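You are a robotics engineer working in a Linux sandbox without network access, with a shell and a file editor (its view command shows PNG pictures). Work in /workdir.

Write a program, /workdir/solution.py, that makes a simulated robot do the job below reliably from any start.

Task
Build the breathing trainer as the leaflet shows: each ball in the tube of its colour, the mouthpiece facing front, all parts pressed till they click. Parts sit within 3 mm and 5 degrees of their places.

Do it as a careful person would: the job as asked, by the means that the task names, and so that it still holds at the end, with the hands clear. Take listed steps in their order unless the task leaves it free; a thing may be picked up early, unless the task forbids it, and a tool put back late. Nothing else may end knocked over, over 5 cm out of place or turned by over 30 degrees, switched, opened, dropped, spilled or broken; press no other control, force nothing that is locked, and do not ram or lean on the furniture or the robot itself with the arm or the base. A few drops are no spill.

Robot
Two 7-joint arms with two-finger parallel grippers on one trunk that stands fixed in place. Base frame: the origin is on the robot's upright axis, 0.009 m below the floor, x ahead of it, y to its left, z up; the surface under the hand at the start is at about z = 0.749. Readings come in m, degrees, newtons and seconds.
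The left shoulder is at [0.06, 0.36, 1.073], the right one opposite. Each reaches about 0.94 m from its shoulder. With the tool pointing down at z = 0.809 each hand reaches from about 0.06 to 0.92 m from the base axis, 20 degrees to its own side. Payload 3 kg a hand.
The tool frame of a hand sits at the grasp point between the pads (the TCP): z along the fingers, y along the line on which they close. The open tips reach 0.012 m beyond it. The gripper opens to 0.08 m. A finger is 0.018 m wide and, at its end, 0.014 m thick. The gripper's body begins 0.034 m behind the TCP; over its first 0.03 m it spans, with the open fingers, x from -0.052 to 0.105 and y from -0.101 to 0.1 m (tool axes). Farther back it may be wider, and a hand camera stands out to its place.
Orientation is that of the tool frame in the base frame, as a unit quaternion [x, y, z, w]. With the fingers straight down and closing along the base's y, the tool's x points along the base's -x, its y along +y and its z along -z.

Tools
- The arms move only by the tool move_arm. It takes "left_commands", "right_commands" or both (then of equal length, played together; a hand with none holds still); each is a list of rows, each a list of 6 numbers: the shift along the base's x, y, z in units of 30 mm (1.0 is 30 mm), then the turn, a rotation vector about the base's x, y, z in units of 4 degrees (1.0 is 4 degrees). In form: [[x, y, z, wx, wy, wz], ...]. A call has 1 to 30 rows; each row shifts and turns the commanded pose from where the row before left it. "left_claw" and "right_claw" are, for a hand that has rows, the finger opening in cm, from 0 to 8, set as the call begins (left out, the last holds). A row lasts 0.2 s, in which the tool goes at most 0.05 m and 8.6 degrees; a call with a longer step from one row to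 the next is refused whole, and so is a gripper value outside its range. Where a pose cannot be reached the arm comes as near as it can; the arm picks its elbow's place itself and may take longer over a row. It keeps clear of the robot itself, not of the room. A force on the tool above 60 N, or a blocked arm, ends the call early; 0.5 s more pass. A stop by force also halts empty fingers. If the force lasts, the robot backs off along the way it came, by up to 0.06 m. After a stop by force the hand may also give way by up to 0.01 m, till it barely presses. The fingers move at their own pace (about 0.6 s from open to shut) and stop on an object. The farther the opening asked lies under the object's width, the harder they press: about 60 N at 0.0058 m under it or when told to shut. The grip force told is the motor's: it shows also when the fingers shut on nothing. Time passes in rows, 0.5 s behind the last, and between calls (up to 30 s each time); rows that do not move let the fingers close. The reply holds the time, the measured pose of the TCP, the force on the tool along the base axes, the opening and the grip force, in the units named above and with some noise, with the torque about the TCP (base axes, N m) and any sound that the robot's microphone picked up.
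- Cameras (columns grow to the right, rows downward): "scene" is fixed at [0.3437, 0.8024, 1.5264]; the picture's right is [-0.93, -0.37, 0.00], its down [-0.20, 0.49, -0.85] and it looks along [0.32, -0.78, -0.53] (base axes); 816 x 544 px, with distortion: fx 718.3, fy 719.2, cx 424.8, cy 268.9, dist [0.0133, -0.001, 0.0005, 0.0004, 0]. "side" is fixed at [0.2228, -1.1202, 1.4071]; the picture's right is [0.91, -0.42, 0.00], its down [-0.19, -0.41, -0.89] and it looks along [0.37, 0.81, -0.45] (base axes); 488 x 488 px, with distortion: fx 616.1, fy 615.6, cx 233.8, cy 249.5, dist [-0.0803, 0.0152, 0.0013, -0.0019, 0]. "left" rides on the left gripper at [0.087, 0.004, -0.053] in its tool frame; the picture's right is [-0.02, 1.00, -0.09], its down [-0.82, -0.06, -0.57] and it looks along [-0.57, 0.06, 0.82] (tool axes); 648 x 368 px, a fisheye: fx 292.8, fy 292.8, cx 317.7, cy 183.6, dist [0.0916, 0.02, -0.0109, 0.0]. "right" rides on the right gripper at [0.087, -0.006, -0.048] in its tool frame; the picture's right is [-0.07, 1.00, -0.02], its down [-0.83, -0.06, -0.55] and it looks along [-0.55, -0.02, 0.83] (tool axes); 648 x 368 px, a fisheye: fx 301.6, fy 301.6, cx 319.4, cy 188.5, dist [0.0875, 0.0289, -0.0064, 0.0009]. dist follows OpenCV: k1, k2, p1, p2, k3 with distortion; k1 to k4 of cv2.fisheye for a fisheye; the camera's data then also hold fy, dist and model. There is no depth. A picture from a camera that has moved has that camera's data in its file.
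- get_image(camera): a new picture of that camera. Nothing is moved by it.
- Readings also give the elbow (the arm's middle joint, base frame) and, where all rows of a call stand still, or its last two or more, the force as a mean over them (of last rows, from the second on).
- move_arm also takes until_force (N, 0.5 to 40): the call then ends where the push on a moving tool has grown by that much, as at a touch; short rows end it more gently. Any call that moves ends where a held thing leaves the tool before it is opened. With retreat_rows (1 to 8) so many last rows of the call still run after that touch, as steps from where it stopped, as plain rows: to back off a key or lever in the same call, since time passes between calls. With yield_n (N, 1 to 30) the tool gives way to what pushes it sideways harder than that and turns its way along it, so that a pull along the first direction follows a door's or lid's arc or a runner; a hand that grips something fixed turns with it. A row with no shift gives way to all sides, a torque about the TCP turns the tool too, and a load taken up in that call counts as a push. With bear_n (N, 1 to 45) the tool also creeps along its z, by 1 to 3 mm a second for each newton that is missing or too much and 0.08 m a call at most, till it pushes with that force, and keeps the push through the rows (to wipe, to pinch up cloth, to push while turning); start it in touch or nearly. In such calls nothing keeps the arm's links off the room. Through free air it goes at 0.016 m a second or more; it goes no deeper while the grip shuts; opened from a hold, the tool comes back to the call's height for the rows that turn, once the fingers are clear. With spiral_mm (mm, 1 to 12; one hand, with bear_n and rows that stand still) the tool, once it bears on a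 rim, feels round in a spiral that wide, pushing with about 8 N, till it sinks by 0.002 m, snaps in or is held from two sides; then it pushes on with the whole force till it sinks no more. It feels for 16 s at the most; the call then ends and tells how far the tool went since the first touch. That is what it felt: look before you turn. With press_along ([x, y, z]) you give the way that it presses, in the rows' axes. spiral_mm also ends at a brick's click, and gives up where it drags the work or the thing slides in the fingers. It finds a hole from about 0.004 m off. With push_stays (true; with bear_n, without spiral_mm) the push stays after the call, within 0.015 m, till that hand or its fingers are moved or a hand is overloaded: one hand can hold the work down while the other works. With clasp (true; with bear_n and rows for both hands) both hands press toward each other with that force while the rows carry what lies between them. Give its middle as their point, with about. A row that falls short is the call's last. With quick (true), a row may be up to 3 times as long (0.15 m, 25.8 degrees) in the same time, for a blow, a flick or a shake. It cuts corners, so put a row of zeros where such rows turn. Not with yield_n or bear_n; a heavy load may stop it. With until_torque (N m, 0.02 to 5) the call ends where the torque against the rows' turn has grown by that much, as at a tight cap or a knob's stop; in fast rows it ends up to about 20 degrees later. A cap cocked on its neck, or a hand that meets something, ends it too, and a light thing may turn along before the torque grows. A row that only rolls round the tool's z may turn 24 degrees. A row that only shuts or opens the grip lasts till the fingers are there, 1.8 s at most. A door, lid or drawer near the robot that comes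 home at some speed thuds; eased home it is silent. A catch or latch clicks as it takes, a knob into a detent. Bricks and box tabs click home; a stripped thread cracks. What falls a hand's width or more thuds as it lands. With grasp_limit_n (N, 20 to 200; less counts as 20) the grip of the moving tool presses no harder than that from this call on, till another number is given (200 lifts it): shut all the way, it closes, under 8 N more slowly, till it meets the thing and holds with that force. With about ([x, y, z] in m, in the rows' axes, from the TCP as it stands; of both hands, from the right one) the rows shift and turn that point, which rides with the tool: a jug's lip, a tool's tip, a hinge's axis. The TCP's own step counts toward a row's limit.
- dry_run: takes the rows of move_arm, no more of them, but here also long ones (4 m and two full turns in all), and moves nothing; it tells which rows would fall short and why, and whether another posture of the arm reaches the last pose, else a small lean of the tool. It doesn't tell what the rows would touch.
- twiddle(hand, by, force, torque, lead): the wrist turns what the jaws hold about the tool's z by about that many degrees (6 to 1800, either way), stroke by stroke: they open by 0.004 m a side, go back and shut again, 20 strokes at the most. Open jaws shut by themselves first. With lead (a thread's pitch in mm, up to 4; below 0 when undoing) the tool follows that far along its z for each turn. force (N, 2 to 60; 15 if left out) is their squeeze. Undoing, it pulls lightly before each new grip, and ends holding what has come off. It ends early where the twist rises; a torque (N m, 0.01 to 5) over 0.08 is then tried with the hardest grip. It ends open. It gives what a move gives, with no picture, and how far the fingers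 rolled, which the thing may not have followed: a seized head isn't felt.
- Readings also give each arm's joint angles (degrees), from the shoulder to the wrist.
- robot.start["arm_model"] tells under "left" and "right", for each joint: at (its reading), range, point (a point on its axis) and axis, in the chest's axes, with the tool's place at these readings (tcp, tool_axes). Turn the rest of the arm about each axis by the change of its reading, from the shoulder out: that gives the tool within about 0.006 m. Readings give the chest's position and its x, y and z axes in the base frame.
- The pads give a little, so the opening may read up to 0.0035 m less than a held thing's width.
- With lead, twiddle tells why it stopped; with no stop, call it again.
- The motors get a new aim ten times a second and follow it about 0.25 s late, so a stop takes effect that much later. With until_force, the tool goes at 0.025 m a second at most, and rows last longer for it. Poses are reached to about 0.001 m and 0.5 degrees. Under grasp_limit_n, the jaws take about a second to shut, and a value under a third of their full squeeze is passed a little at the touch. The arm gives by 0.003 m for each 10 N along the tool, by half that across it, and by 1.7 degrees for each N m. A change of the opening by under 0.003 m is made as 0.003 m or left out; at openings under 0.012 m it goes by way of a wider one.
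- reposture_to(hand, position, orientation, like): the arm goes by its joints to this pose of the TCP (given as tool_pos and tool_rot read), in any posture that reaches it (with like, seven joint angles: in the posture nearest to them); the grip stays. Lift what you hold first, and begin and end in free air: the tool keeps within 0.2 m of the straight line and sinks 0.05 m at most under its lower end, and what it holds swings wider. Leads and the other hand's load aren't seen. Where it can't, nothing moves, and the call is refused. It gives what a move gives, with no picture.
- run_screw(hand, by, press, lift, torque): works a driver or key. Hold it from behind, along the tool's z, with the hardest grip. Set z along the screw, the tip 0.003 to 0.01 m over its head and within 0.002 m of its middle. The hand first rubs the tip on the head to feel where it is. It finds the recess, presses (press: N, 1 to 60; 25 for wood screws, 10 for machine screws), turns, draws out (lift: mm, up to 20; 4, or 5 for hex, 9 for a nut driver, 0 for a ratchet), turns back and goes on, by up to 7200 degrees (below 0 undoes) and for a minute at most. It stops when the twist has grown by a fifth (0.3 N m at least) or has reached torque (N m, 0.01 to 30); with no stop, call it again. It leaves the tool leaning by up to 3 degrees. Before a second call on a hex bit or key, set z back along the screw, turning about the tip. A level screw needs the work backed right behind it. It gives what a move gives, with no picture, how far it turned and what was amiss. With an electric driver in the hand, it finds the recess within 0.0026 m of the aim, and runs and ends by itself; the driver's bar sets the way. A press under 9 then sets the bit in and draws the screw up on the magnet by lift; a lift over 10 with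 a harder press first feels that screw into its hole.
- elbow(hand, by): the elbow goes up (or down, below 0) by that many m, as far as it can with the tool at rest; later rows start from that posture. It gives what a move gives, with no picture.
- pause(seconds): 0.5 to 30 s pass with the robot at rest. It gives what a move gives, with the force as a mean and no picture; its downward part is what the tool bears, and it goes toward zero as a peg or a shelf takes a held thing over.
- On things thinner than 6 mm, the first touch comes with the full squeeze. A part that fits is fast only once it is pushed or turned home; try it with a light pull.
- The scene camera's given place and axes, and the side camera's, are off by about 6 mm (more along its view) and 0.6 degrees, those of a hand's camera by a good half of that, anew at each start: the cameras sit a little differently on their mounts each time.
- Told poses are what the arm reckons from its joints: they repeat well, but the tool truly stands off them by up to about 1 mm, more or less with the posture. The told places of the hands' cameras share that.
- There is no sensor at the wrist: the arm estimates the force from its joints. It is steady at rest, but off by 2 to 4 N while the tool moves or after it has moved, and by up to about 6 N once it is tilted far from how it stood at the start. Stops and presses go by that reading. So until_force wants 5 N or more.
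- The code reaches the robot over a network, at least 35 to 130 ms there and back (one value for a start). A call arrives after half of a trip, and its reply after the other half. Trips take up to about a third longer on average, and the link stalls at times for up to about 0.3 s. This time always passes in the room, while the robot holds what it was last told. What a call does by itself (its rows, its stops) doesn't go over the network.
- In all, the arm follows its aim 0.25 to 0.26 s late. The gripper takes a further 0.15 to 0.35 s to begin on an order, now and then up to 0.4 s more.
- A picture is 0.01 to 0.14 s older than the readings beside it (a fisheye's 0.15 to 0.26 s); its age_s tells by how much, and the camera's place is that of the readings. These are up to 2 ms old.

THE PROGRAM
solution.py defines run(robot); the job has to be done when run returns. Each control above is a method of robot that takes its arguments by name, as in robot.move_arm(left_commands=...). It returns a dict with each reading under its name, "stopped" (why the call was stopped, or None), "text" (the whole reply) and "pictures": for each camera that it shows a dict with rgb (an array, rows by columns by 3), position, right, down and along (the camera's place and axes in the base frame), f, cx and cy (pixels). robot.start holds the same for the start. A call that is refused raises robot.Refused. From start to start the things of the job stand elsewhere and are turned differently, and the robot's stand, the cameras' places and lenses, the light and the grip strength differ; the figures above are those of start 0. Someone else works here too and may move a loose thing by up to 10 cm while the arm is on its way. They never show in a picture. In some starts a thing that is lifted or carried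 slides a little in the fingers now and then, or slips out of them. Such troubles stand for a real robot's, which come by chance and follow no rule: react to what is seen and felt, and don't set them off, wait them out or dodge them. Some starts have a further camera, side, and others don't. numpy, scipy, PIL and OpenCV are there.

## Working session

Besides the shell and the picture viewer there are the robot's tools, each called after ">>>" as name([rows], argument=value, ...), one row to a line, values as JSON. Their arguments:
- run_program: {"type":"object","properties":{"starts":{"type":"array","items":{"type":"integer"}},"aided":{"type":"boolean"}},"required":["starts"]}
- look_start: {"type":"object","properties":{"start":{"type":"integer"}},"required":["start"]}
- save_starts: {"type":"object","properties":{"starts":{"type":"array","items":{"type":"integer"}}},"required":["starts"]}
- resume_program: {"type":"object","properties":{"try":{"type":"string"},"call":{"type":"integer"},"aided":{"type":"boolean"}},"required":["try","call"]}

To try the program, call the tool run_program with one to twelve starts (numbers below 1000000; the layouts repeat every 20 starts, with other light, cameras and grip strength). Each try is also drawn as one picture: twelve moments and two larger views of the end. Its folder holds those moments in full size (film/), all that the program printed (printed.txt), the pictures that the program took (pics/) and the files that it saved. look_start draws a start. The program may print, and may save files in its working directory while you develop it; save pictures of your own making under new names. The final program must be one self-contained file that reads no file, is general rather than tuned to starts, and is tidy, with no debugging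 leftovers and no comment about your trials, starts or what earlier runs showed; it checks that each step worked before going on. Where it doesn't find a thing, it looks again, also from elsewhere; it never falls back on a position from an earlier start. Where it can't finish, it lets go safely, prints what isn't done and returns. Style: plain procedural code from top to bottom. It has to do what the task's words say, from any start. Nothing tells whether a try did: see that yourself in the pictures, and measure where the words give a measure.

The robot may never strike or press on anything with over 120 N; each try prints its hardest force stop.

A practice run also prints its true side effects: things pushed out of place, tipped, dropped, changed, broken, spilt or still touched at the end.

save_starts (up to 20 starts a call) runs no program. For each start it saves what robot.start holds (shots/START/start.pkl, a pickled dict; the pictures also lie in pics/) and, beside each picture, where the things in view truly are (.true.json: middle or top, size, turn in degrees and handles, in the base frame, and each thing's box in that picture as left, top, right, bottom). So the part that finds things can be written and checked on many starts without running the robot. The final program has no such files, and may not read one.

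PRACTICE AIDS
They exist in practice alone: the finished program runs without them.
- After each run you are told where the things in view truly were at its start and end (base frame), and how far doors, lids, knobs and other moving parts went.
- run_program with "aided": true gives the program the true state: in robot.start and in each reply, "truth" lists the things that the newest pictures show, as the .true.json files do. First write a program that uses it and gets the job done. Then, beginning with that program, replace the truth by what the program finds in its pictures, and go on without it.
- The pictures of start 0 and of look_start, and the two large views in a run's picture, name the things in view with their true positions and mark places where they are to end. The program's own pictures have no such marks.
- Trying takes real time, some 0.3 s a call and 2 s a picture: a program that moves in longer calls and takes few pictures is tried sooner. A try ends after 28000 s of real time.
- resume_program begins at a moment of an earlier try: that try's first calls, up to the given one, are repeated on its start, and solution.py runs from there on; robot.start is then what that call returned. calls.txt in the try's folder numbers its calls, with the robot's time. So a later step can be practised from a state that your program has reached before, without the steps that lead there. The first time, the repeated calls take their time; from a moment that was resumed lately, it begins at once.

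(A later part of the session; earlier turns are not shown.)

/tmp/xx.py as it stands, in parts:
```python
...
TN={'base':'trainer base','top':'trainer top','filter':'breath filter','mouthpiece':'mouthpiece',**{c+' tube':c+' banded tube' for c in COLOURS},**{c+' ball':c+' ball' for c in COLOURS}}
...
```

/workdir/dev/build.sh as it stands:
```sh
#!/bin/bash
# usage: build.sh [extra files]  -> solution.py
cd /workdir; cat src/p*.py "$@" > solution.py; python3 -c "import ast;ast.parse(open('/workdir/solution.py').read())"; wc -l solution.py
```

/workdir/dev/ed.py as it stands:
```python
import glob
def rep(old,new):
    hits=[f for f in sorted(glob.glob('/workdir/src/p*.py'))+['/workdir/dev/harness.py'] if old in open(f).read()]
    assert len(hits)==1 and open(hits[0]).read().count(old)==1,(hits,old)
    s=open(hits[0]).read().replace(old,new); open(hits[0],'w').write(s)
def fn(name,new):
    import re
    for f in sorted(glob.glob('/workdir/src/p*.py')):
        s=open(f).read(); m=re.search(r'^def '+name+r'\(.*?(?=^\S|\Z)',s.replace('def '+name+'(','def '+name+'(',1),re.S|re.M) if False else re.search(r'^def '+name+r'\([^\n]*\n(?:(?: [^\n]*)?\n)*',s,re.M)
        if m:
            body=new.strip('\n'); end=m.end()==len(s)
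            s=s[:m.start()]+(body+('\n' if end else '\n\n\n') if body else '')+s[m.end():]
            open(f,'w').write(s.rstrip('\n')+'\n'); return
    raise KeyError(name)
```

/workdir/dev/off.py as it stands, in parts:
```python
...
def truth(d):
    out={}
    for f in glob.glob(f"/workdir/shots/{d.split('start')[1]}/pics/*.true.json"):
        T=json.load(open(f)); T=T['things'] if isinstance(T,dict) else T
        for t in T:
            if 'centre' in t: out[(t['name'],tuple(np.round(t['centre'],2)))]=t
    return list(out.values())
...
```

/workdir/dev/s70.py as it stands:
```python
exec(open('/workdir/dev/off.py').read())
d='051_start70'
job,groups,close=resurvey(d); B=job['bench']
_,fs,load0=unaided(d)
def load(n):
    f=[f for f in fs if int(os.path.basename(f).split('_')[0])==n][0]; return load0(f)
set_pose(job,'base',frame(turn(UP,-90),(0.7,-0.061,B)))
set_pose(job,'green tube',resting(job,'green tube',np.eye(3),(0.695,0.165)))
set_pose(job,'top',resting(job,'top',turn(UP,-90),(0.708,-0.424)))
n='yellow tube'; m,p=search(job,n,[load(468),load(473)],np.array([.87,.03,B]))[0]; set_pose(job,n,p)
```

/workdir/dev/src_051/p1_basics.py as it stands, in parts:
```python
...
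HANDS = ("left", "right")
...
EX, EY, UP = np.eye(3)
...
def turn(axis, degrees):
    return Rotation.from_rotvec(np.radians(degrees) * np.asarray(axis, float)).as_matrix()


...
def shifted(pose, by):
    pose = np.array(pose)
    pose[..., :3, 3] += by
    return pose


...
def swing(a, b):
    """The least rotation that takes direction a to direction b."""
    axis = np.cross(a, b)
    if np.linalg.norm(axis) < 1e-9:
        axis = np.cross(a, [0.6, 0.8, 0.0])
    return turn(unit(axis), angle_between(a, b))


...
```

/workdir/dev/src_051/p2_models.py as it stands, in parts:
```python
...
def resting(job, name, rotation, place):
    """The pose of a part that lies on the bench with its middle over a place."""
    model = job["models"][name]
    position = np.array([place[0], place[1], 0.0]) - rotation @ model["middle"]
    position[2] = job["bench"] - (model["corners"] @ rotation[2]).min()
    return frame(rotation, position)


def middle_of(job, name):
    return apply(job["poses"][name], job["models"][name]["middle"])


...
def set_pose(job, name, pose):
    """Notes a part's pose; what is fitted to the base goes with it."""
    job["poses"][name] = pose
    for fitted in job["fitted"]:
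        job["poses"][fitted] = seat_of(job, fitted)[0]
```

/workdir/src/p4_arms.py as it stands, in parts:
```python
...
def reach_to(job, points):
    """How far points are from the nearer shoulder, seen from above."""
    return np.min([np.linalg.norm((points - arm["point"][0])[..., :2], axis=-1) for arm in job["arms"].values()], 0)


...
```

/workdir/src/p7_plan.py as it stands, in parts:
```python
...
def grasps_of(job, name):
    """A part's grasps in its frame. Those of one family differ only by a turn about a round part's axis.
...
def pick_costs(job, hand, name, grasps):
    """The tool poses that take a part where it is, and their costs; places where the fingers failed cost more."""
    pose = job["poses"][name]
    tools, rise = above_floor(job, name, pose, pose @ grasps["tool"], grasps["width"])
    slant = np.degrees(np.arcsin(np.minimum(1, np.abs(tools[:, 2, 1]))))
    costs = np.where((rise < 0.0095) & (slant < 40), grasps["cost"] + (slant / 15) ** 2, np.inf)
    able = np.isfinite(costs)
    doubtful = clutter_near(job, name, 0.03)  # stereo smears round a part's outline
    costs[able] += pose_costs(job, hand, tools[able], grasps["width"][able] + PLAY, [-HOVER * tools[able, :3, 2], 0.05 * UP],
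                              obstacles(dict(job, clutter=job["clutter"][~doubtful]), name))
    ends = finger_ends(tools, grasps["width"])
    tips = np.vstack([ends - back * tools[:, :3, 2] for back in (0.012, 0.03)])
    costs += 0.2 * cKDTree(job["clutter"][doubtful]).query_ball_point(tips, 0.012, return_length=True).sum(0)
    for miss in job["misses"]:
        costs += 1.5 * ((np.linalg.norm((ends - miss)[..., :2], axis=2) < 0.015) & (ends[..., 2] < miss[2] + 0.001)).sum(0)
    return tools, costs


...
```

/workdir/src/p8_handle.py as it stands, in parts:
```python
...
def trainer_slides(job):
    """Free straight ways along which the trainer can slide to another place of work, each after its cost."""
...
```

>>> resume_program(try="053_start70", call=926, aided=true)

```text
start 70: the program ran to its end; ended at 2171 s after 345 calls; force stops 0; side effects: none; picture: runs/054_start70/film.png
truly, at the start (base frame, m): trainer base middle [0.775, -0.081, 0.797], turned 162.0 degrees; red ball middle [0.78, -0.304, 0.759], turned -60.0 degrees; yellow ball middle [0.771, -0.236, 0.762], turned 36.0 degrees; green ball middle [0.787, -0.351, 0.759], turned 175.0 degrees; red banded tube middle [0.679, 0.058, 0.792], turned -77.0 degrees; yellow banded tube middle [0.867, 0.09, 0.755], turned 35.0 degrees; green banded tube middle [0.771, 0.128, 0.792], turned -83.0 degrees; trainer top middle [0.639, -0.091, 0.749], turned -94.0 degrees; breath filter middle [0.598, -0.26, 0.764], turned 100.0 degrees; mouthpiece middle [0.655, -0.329, 0.753], turned -116.0 degrees; white dust cap middle [0.647, 0.259, 0.749], turned -112.0 degrees; blue eye cup middle [0.664, 0.346, 0.762], turned -72.0 degrees; blue dust cap middle [0.748, 0.252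, 0.749], turned -77.0 degrees; ball holder middle [0.78, -0.304, 0.746], turned -82.0 degrees; grooved post middle [0.865, 0.323, 0.834], turned -102.0 degrees; white eye cup middle [0.784, 0.393, 0.762], turned -46.0 degrees
truly, at the end (base frame, m): trainer base middle [0.691, -0.149, 0.797], turned -90.0 degrees; red ball middle [0.78, -0.304, 0.759], turned -60.0 degrees; yellow ball middle [0.771, -0.236, 0.762], turned 36.0 degrees; green ball middle [0.787, -0.351, 0.759], turned 175.0 degrees; red banded tube middle [0.679, 0.058, 0.792], turned -77.0 degrees; yellow banded tube middle [0.903, 0.01, 0.754], turned -73.0 degrees; green banded tube middle [0.695, 0.165, 0.792], turned -174.0 degrees; trainer top middle [0.708, -0.424, 0.749], turned -90.0 degrees; breath filter middle [0.598, -0.26, 0.764], turned 100.0 degrees; mouthpiece middle [0.655, -0.329, 0.753], turned -116.0 degrees; burn gel box middle [0.582, -0.579, 0.755], turned -137.0 degrees; cold pack box middle [0.696, -0.585, 0.76], turned -95.0 degrees; brown carton left bottom flap middle [0.608, -0.702, 0.749], turned to 0.0 degrees (shut 90.0, open 0.0); top sign middle [0.71, 0.53, 0.763], turned -57.0 degrees; brown carton front bottom flap middle [0.582, -0.726, 0.742], turned to 0.0 degrees (shut 90.0, open 0.0); brown carton left wall middle [0.672, -0.758, 0.749], turned to 2.0 degrees (shut 90.0, open 0.0)
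truly, parts that move: brown carton left bottom flap turns from 90 (shut) to 0 (open) degrees: 0 at the start, 0 to 0 on the way, 0 at the end; brown carton front bottom flap turns from 90 (shut) to 0 (open) degrees: 0 at the start, 0 to 0 on the way, 0 at the end; brown carton left wall turns from 90 (shut) to 0 (open) degrees: 2 at the start, 2 to 2 on the way, 2 at the end
Setback: there is no way to get at the yellow tube.
Setback: there is no way to get at the yellow tube.
Setback: there is no way to get at the yellow tube.
Setback: there is no way to get at the yellow tube.
Setback: there is no way to get at the yellow tube.
Setback: there is no way to get at the yellow tube.
Setback: there is no way to get at the yellow tube.
Setback: there is no way to get at the yellow tube.
Setback: there is no way to get at the yellow tube.
```

```bash
cd /workdir && cut -c1-190 runs/054_start70/trace.txt | head -30; ls runs/054_start70/pics | head -20; ls runs/054_start70/film; sed -n '926,940p' runs/054_start70/calls.txt
```

```text
   1 2.014045944324791 right (848.8 -7.3 757.3) lean 30 yaw -159
  11 swivel -> !! yellow tube True 
  11 fit_part yellow tube
  32  inspect -> yellow tube 0.77 at (951.6 26.1 755.0) tilt 90 err(-0.9 0.3 1.0) tilt 90/90 
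  32  plan_route -> yellow tube NONE 
  32  stand_up yellow tube
  32   plan_route -> yellow tube NONE 
  32  move_aside yellow tube
  42   inspect -> yellow tube 0.77 at (951.6 25.7 755.4) tilt 90 err(-0.9 0.1 1.3) tilt 90/90 
  42   plan_route -> yellow tube NONE 
  42   drag yellow tube
  42   swivel -> no 
  42  make_room yellow tube
  42   slide_trainer !! 4
  42   !! EXC in make_room Setback('there is no way to get at the yellow tube') ['make_room']
  42 free_hands 
  58 inspect -> base 0.83 at (690.8 -148.7 741.1) tilt 0 err(-0.2 0.3 1.0) tilt 0/0 yaw -90/-90 
  58 fit_part yellow tube
  68  inspect -> yellow tube 0.76 at (951.6 26.2 755.1) tilt 90 err(-0.9 0.5 1.0) tilt 90/90 
  68  plan_route -> yellow tube NONE 
  68  stand_up yellow tube
  68   plan_route -> yellow tube NONE 
  68  move_aside yellow tube
  78   inspect -> yellow tube 0.76 at (951.4 25.9 755.5) tilt 90 err(-1.1 0.2 1.4) tilt 90/90 
  78   plan_route -> yellow tube NONE 
  78   drag yellow tube
  78   swivel -> no 
  78  make_room yellow tube
  78   slide_trainer !! 4
  78   !! EXC in make_room Setback('there is no way to get at the yellow tube') ['make_room']
1004_right.json
1004_right.png
1009_right.json
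1009_right.png
1014_right.json
1014_right.png
1020_right.json
1020_right.png
1025_right.json
1025_right.png
1030_right.json
1030_right.png
1041_right.json
1041_right.png
1046_right.json
1046_right.png
1051_right.json
1051_right.png
1056_right.json
1056_right.png
00_1139s.png
01_1200s.png
02_1332s.png
03_1412s.png
04_1489s.png
05_1568s.png
06_1742s.png
07_1835s.png
08_1936s.png
09_2039s.png
10_2171s.png
11_2171s.png
926 1517.2 s get_image
927 1520.6 s pause
928 1524.9 s move_arm
929 1525.0 s dry_run
930 1531.4 s move_arm
931 1532.8 s move_arm
932 1535.4 s move_arm
933 1538.4 s move_arm
934 1539.5 s pause
935 1540.7 s move_arm
936 1541.7 s pause
937 1543.3 s move_arm
938 1543.6 s dry_run
939 1546.6 s move_arm
940 1547.4 s move_arm
```

```bash
cd /workdir && cat > dev/t18.py <<'EOF'
exec(open('/workdir/dev/s70.py').read())
# where do parts lie at the starts
import collections
P=collections.defaultdict(list)
for s in range(20):
    for t in truth(f'x_start{s}'):
        for k,v in TN.items():
            if t['name']==v: P[k.split()[-1]].append((*t['centre'][:2],reach_to(job,np.array(t['centre']))))
for k,v in P.items():
    v=np.array(v); print(k,len(v),'x',v[:,0].min(),v[:,0].max(),'y',v[:,1].min(),v[:,1].max(),'farthest',v[np.argsort(-v[:,2])[:3]].round(3).tolist())
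def able(n,R,x,y,G):
    j=dict(job,poses={n:resting(job,n,R,(x,y))},clutter=np.zeros((1,3)))
    return np.isfinite(min(pick_costs(j,h,n,G)[1].min() for h in HANDS))
for n,k,yaws in (('red tube',1,range(0,360,45)),('red tube',0,[0]),('filter',0,[0]),('filter',1,range(0,360,45)),('mouthpiece',1,range(0,360,45)),('mouthpiece',0,range(0,360,90))):
    G=grasps_of(job,n); R0=swing(job['models'][n]['rests'][k],UP)
    print(n,k,[[f"{np.mean([able(n,turn(UP,a)@R0,x,y,G) for a in yaws]):.1f}" for x in (.83,.85,.87,.89,.91)] for y in (0,.06,.12)])
EOF
time python3 dev/t18.py | tr -d "'"
```

```text
base 19 x 0.593 0.854 y -0.286 0.231 farthest [[0.831, -0.033, 0.837], [0.854, 0.12, 0.829], [0.821, -0.06, 0.818]]
ball 57 x 0.618 0.878 y -0.499 0.019 farthest [[0.878, -0.376, 0.818], [0.874, -0.332, 0.814], [0.793, 0.019, 0.808]]
tube 57 x 0.554 0.867 y -0.198 0.371 farthest [[0.864, 0.024, 0.871], [0.867, 0.09, 0.851], [0.853, 0.072, 0.844]]
top 19 x 0.509 0.919 y -0.386 0.238 farthest [[0.866, 0.001, 0.882], [0.919, 0.171, 0.879], [0.829, -0.017, 0.842]]
filter 19 x 0.557 0.871 y -0.456 0.059 farthest [[0.871, 0.059, 0.865], [0.774, -0.288, 0.718], [0.66, 0.009, 0.695]]
mouthpiece 19 x 0.547 0.883 y -0.573 0.038 farthest [[0.883, -0.029, 0.887], [0.826, -0.391, 0.767], [0.736, -0.227, 0.689]]
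red tube 1 [[1.0, 0.9, 0.8, 0.4, 0.0], [1.0, 1.0, 0.8, 0.5, 0.4], [1.0, 1.0, 1.0, 0.8, 0.4]]
red tube 0 [[1.0, 1.0, 1.0, 1.0, 0.0], [1.0, 1.0, 1.0, 1.0, 1.0], [1.0, 1.0, 1.0, 1.0, 1.0]]
filter 0 [[1.0, 1.0, 1.0, 0.0, 0.0], [1.0, 1.0, 1.0, 1.0, 0.0], [1.0, 1.0, 1.0, 1.0, 1.0]]
filter 1 [[1.0, 1.0, 0.8, 0.4, 0.0], [1.0, 1.0, 1.0, 0.6, 0.2], [1.0, 1.0, 1.0, 1.0, 0.6]]
mouthpiece 1 [[1.0, 1.0, 0.8, 0.4, 0.0], [1.0, 1.0, 1.0, 0.6, 0.2], [1.0, 1.0, 1.0, 1.0, 0.6]]
mouthpiece 0 [[1.0, 1.0, 1.0, 0.0, 0.0], [1.0, 1.0, 1.0, 0.8, 0.0], [1.0, 1.0, 1.0, 1.0, 0.8]]
real	0m52.527s
user	0m52.502s
sys	0m0.164s
```

```bash
cd /workdir && cp dev/src_051/p*.py src/ && sed -i "/_wrap('swivel'/d" dev/harness.py && python3 - <<'EOF'
exec(open('/workdir/dev/ed.py').read())
rep('''    costs = np.where((rise < 0.0095) & (slant < 40), grasps["cost"] + (slant / 15) ** 2, np.inf)
''','''    highest = 0.0115 if reach_to(job, middle_of(job, name)) > 0.85 else 0.0095
    costs = grasps["cost"] + (slant / 15) ** 2 + 4 * (rise > 0.0095)
    costs[(rise > highest) | (slant >= 40)] = np.inf
''')
EOF
cat > dev/t18.py <<'EOF'
exec(open('/workdir/dev/s70.py').read())
G=grasps_of(job,n)
for cost, way in trainer_slides(job):
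    moved = dict(job, poses=dict(job["poses"]))
    set_pose(moved, "base", shifted(job["poses"]["base"], way))
    print(way, round(cost,1), [pick_costs(moved,h,n,G)[1].min() for h in HANDS])
EOF
python3 dev/t18.py; cat runs/051_start76/printed.txt; ls runs/051_start76; grep -v -E 'move_arm$|dry_run$|pause$|get_image$' runs/051_start76/calls.txt | head
```

```text
[-0.04  -0.089  0.   ] 7.7 [inf, 6.202441507297852]
[-0.01  -0.089  0.   ] 5.2 [inf, 6.026052311455484]
[-0.01  -0.039  0.   ] 3.5 [inf, inf]
[-0.01   0.011  0.   ] 2.7 [inf, inf]
[ 0.02  -0.039  0.   ] 3.7 [inf, 9.37454714717496]
[0.02  0.011 0.   ] 2.8 [inf, inf]
The breathing trainer is built.
calls.txt
film
film.png
pics
printed.txt
solution.py
892 1378.6 s reposture_to
```

```bash
cd /workdir && ls src; cat src/p5*.py
```

```text
p1_basics.py
p2_models.py
p3_vision.py
p4_arms.py
p5_room.py
p6_find.py
p7_plan.py
p8_handle.py
p9_build.py


# ---------------------------------------------------------------- room for the hand

FINGER_BOXES = 6
FINGER_TIP = 0.012


def hand_boxes(job, hand, width):
    """Lower and upper corners of boxes that cover the hand, in its tool frame; the fingers come first."""
    inner = 500 * width
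    finger = [((-9, inner, -10), (9, inner + 14, 1000 * FINGER_TIP)),
              ((-10, inner + 2, -24), (10, inner + 21, -10)),
              ((-11, inner + 2, -40), (11, inner + 27, -24))]
    finger += [((x0, -y1, z0), (x1, -y0, z1)) for (x0, y0, z0), (x1, y1, z1) in finger]
    lens = 1000 * job["lenses"][hand][:3, 3]
    body = [((-21, -102, -70), (21, 102, -37)),
            ((-31, -104, -110), (31, 104, -70)),
            ((-52, -20, -76), (-21, 20, -34)),
            (lens - (17, 16, 9), lens + (17, 16, 9)),
            (lens - (9, 16, 17), lens + (9, 16, 17)),
            ((21, -12, -100), (80, 12, -52)),
            ((-55, -55, -200), (55, 55, -110))]
    boxes = np.array(finger + body) / 1000
    return boxes[:, 0], boxes[:, 1]


def stereo_points(job, views):
    """Points on textured surfaces in the first picture's camera frame, from pictures a few centimetres apart."""
    u, v = np.meshgrid(np.arange(-262, 262) / 250, np.arange(-154, 154) / 250)
    angle, eye = np.hypot(u, v), camera_pose(job, views[0])
    rays = np.dstack([u * np.sinc(angle / np.pi), v * np.sinc(angle / np.pi), np.cos(angle)])
    few_rays = cv2.resize(rays, None, fx=0.25, fy=0.25, interpolation=cv2.INTER_AREA)
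    roots = [np.sqrt(view["rgb"].astype(np.float32) + 10) for view in views]
    details = [cv2.GaussianBlur(root, (0, 0), 0.8) - cv2.GaussianBlur(root, (0, 0), 2.5) for root in roots]

    def laid_on_rays(k, nearness):
        pixels = project(job, views[k], apply(eye, few_rays / nearness)).astype(np.float32)
        return cv2.remap(details[k], cv2.resize(pixels, None, fx=4, fy=4), None, cv2.INTER_LINEAR)

    def energy(image):
        return cv2.blur(image * image, (7, 7))[::2, ::2].sum(2)

    first, levels = laid_on_rays(0, 1.0), np.arange(0.05, 8.5, 0.07)
    costs = np.array([sum(energy(laid_on_rays(k, level) - first) for k in range(1, len(views))) for level in levels])
    best, least = costs.argmin(0), costs.min(0)
    rival = np.where(np.abs(np.arange(len(levels))[:, None, None] - best) > 3, costs, np.inf).min(0)
    own = (first[::2, ::2] ** 2).sum(2)
    sure = ((least < 0.8 * energy(first)) & (rival > 2 * least) & (best > 15) & (best < len(levels) - 1)
            & (own > 0.7 * energy(first)) & (own > 8 * np.median(own)))
    before, here, after = (costs[(best[sure] + k,) + np.nonzero(sure)] for k in (-1, 0, 1))
    nearness = levels[best[sure]] + 0.035 * (before - after) / (before - 2 * here + after + 1e-9)
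    return rays[::2, ::2][sure] / nearness[:, None]


def thinned(points, spacing):
    return points[np.unique(np.round(points / spacing), axis=0, return_index=True)[1]]


def obstacles(job, *but):
    """Points on the clutter and on the parts that are not in a hand."""
    but += tuple(hold["name"] for hold in job["held"].values())
    return np.vstack([job["clutter"]] + [apply(pose, job["models"][name]["skin"])
                                         for name, pose in job["poses"].items() if name not in but])


def lowest_point(boxes, tools):
    low, high = boxes
    upward = tools[:, 2, :3]
    return tools[:, 2, 3] + (upward @ (low + high).T - np.abs(upward) @ (high - low).T).min(1) / 2


def clearance(boxes, tools, points, enough=0.03):
    """For each tool pose, the least gap between points and boxes that ride on the tool."""
    low, high = boxes
    middle, half = (low.min(0) + high.max(0)) / 2, (high.max(0) - low.min(0)) / 2 + enough
    gaps = np.full(len(tools), enough)
    for k, tool in enumerate(tools):
        local = unapply(tool, points)
        for axis in (2, 0, 1):
            local = local[np.abs(local[:, axis] - middle[axis]) < half[axis]]
        beyond = np.maximum(low.T[..., None] - local.T[:, None], local.T[:, None] - high.T[..., None])
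        gaps[k] = (np.linalg.norm(np.maximum(beyond, 0), axis=0) + np.minimum(beyond.max(0), 0)).min(initial=enough)
    return gaps


def forearm_line(job, hand, joints):
    """For each posture, the middles of balls that cover wrist and forearm; the two join in a bulge at one side."""
    tools, axes, places = forward(job["arms"][hand], joints)
    forearm = np.linspace(places[:, 4], places[:, 3], 6)[:4]
    return np.array([tools[:, :3, 3] - 0.21 * tools[:, :3, 2], *forearm, *(forearm[:2] - 0.04 * SIDE[hand] * axes[:, 5])])


def arm_clearance(job, hand, joints, points):
    """For each posture, the least gap that wrist and forearm leave to points and to the bench."""
    line = forearm_line(job, hand, joints)
    gaps = cKDTree(points).query(line, eps=0.05, distance_upper_bound=0.13)[0]
    return np.minimum(gaps, line[..., 2] - job["bench"]).min(0) - 0.085


# ---------------------------------------------------------------- moving about

def hand_points(job, hand, width):
    low, high = hand_boxes(job, hand, width)
    lattices = [np.meshgrid(*(np.linspace(a, b, int((b - a) / (0.005 if k < FINGER_BOXES else 0.014)) + 2)
                              for a, b in zip(low[k], high[k]))) for k in range(len(low))]
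    return np.vstack([np.stack(lattice, -1).reshape(-1, 3) for lattice in lattices])


def arm_points(job, hand):
    """Points on a hand, its wrist and its forearm as they stand."""
    balls = forearm_line(job, hand, joint_angles(job, hand)[None]) + thinned(sphere(0.075, 0), 0.03)
    return np.vstack([apply(tool_pose(job, hand), hand_points(job, hand, opening(job, hand))), balls.reshape(-1, 3)])


def height_map(job, floor, radius):
    """For each cell, the top of what stands within a radius of it, or a floor."""
    points, heights = obstacles(job), np.full(GRID.shape[:2], floor)
    np.maximum.at(heights, cell_of(points), points[:, 2])
    return cv2.dilate(heights, cv2.getStructuringElement(cv2.MORPH_ELLIPSE, [2 * round(radius / CELL) + 1] * 2))


def free_heights(job, hand, tools, floor):
    """For tool poses, the height from which hand, load and forearm pass over what is under them, and over a floor."""
    body = [thinned(hand_points(job, hand, opening(job, hand)), 0.01), thinned(sphere(0.075, -0.21), 0.02)]
    if hand in job["held"]:
        hold = job["held"][hand]
        body.append(thinned(apply(hold["pose"], job["models"][hold["name"]]["skin"]), 0.007))
    body, heights = np.vstack(body), height_map(job, floor, 0.02)
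    placed = (apply(tool, body) for tool in tools)
    for_hand = 0.02 + np.array([np.max(heights[cell_of(points)] - points[:, 2]) for points in placed])
    joints, strain = inverse(job, hand, tools)
    line = forearm_line(job, hand, joints)
    for_arm = np.max(height_map(job, job["bench"], 0.07)[cell_of(line)] - line[..., 2], 0)
    for_arm += 0.08 + 0.05 * ramp(lean_of(tools), 10, 45)  # a leaning wrist sinks when the elbow drifts
    return tools[:, 2, 3] + np.maximum(for_hand, np.where(np.isfinite(strain), for_arm, -np.inf))


def cheapest_cells(costs, first, last):
    """The cheapest chain of neighbouring cells between two cells of a grid."""
    total = np.full(costs.shape, np.inf)
    total[last] = 0.0
    steps = np.hypot(*np.mgrid[-1:2, -1:2])
    for _ in range(2 * sum(costs.shape)):
        total = np.minimum(total, costs + ndimage.grey_erosion(total, structure=-steps, mode="constant", cval=np.inf))
    chain, padded = [first], np.pad(total, 1, constant_values=np.inf)
    while chain[-1] != last:
        row, column = chain[-1]
        down, right = divmod((padded[row:row + 3, column:column + 3] + steps + 9e9 * (steps == 0)).argmin(), 3)
        chain.append((row + down - 1, column + right - 1))
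    return tuple(np.array(chain).T)


def overhead(job, hand, tool, height):
    """A reachable pose at a height over a tool pose, drawn in as far as needed, and its joint angles."""
    inward = -unit(shoulder_to_wrist(job["arms"][hand], tool) * [1, 1, 0])
    tools = np.array([shifted(tool, UP * max(0.0, height - tool[2, 3]) + inward * pull)
                      for pull in (0.0, 0.01, 0.025, -0.025, 0.05, -0.05, 0.1)])
    joints, strain = inverse(job, hand, tools)
    k = np.isfinite(strain).argmax()
    return tools[k], joints[k]


def way_to(job, hand, goal):
    """Poses that lead to above a goal, clear of the other arm. A load goes low, and round things rather than over."""
    start, loaded = tool_pose(job, hand), hand in job["held"]
    ends = inverse(job, hand, [start, goal])[0]
    line = np.linspace(*ends, int(np.abs((ends[1] - ends[0]) / [1.7, 2.5, 2.5, 2.5, 6, 6, 7]).max()) + 2)
    line = forward(job["arms"][hand], line)[0]
    line[0], line[-1] = start, goal
    aside = np.cross(UP, goal[:3, 3] - start[:3, 3])
    floor = job["bench"] + 0.12 * (not loaded and np.linalg.norm(aside) > 0.1)
    other = thinned(arm_points(job, OTHER[hand]), 0.02)
    for spread in (0, 9):
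        offsets = 0.02 * np.arange(-spread, spread + 1)
        tools = np.vstack([shifted(line, offset * unit(aside)) for offset in offsets])
        needed = free_heights(job, hand, tools, floor)
        near_ends = [end[2, 3] - (3 if loaded else 1) * np.linalg.norm((tools - end)[:, :2, 3], axis=1)
                     for end in (start, goal)]
        tools[:, 2, 3] = np.max([needed] + near_ends, 0, initial=0 if loaded else min(start[2, 3], goal[2, 3]))
        joints, strain = inverse(job, hand, tools)
        gaps = np.minimum(clearance(hand_boxes(job, hand, opening(job, hand)), tools, other),
                          arm_clearance(job, hand, joints, other))
        costs = np.minimum(strain, 50) + 50 * ramp(gaps, 0.02, -0.01) + 40 * (needed - needed.min())
        if loaded:
            costs += 8 * edge_risk(job, tools[:, :3, 3]) + 10 * ramp(within_bench(job, tools[:, :3, 3]), 0.04, -0.02)
        chain = cheapest_cells(costs.reshape(len(offsets), -1), (spread, 0), (spread, len(line) - 1))
        way = tools.reshape(len(offsets), -1, 4, 4)[chain]
        if costs.max() < (1.5 if loaded else 12):
            break
    way[:, 2, 3] = ndimage.grey_closing(ndimage.maximum_filter1d(way[:, 2, 3], 3), 5)
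    return list(way)


def steer(job, hand, goal, **options):
    """Goes straight to a pose and takes out what is left of the error."""
    for _ in range(3):
        move_through(job, hand, [goal], **options)
        tool = tool_pose(job, hand)
        if np.linalg.norm(tool[:3, 3] - goal[:3, 3]) < 0.0015 and np.abs(tool - goal).max() < 0.015:
            return
    raise Setback("the %s hand falls short of a pose" % hand)


def reposture(job, hand, tool, joints):
    call(job, "reposture_to", hand=hand, position=tool[:3, 3].tolist(), like=joints.tolist(),
         orientation=Rotation.from_matrix(tool[:3, :3]).as_quat().tolist())


def follow(job, hand, way, goal):
    """Goes along a way, and from its end gently down to a goal."""
    way = way + [shifted(goal, min(0.02, way[-1][2, 3] - goal[2, 3]) * UP)]
    move_through(job, hand, way, pace=0.022 if hand in job["held"] else 0.04)
    steer(job, hand, goal, until_force=12)


def travel(job, hand, goal):
    """Takes a hand to a pose, past whatever stands between."""
    way = way_to(job, hand, goal)
    if not in_reach(job, hand, way + [goal]):
        move(job, hand, [overhead(job, hand, way[0], job["bench"] + 0.34)[0]])
        reposture(job, hand, *overhead(job, hand, goal, job["bench"] + 0.34))
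        way = way[-1:]
    follow(job, hand, way, goal)


def park(job, hand):
    """Takes a hand out of the way, and its arm back to the usual posture."""
    place = frame(tool_rotation(25 * SIDE[hand]), (0.56, 0.6 * SIDE[hand], job["bench"] + 0.33))
    if np.abs(tool_pose(job, hand) - place).max() > 0.02:
        travel(job, hand, place)
        joints = inverse(job, hand, place)[0][0]
        if np.abs(joint_angles(job, hand) - joints).max() > 35:
            reposture(job, hand, place, joints)
            steer(job, hand, place)
```

```bash
cd /workdir && dev/build.sh dev/harness.py && cat dev/tr.sh && df -h /workdir | tail -1
```

```text
2391 solution.py
#!/bin/bash
for d in $(ls -d /workdir/runs/$1_start* | sort -V); do echo "== ${d##*start} $(grep -c 'heard snap' $d/trace.txt) snaps, $(grep -c reposture $d/trace.txt) repost, $(grep FINAL $d/trace.txt | grep -o 'mouthpi.*')"; grep -E '!! [^r]|dry|NONE|passed its|held thing left' $d/trace.txt | grep -v "was stopped on its way" | sed -E 's/ +/ /g; s/the commanded pose.*\(/(/' | cut -c1-150; done
/dev/vda        252G   20G   62G  24% /
```

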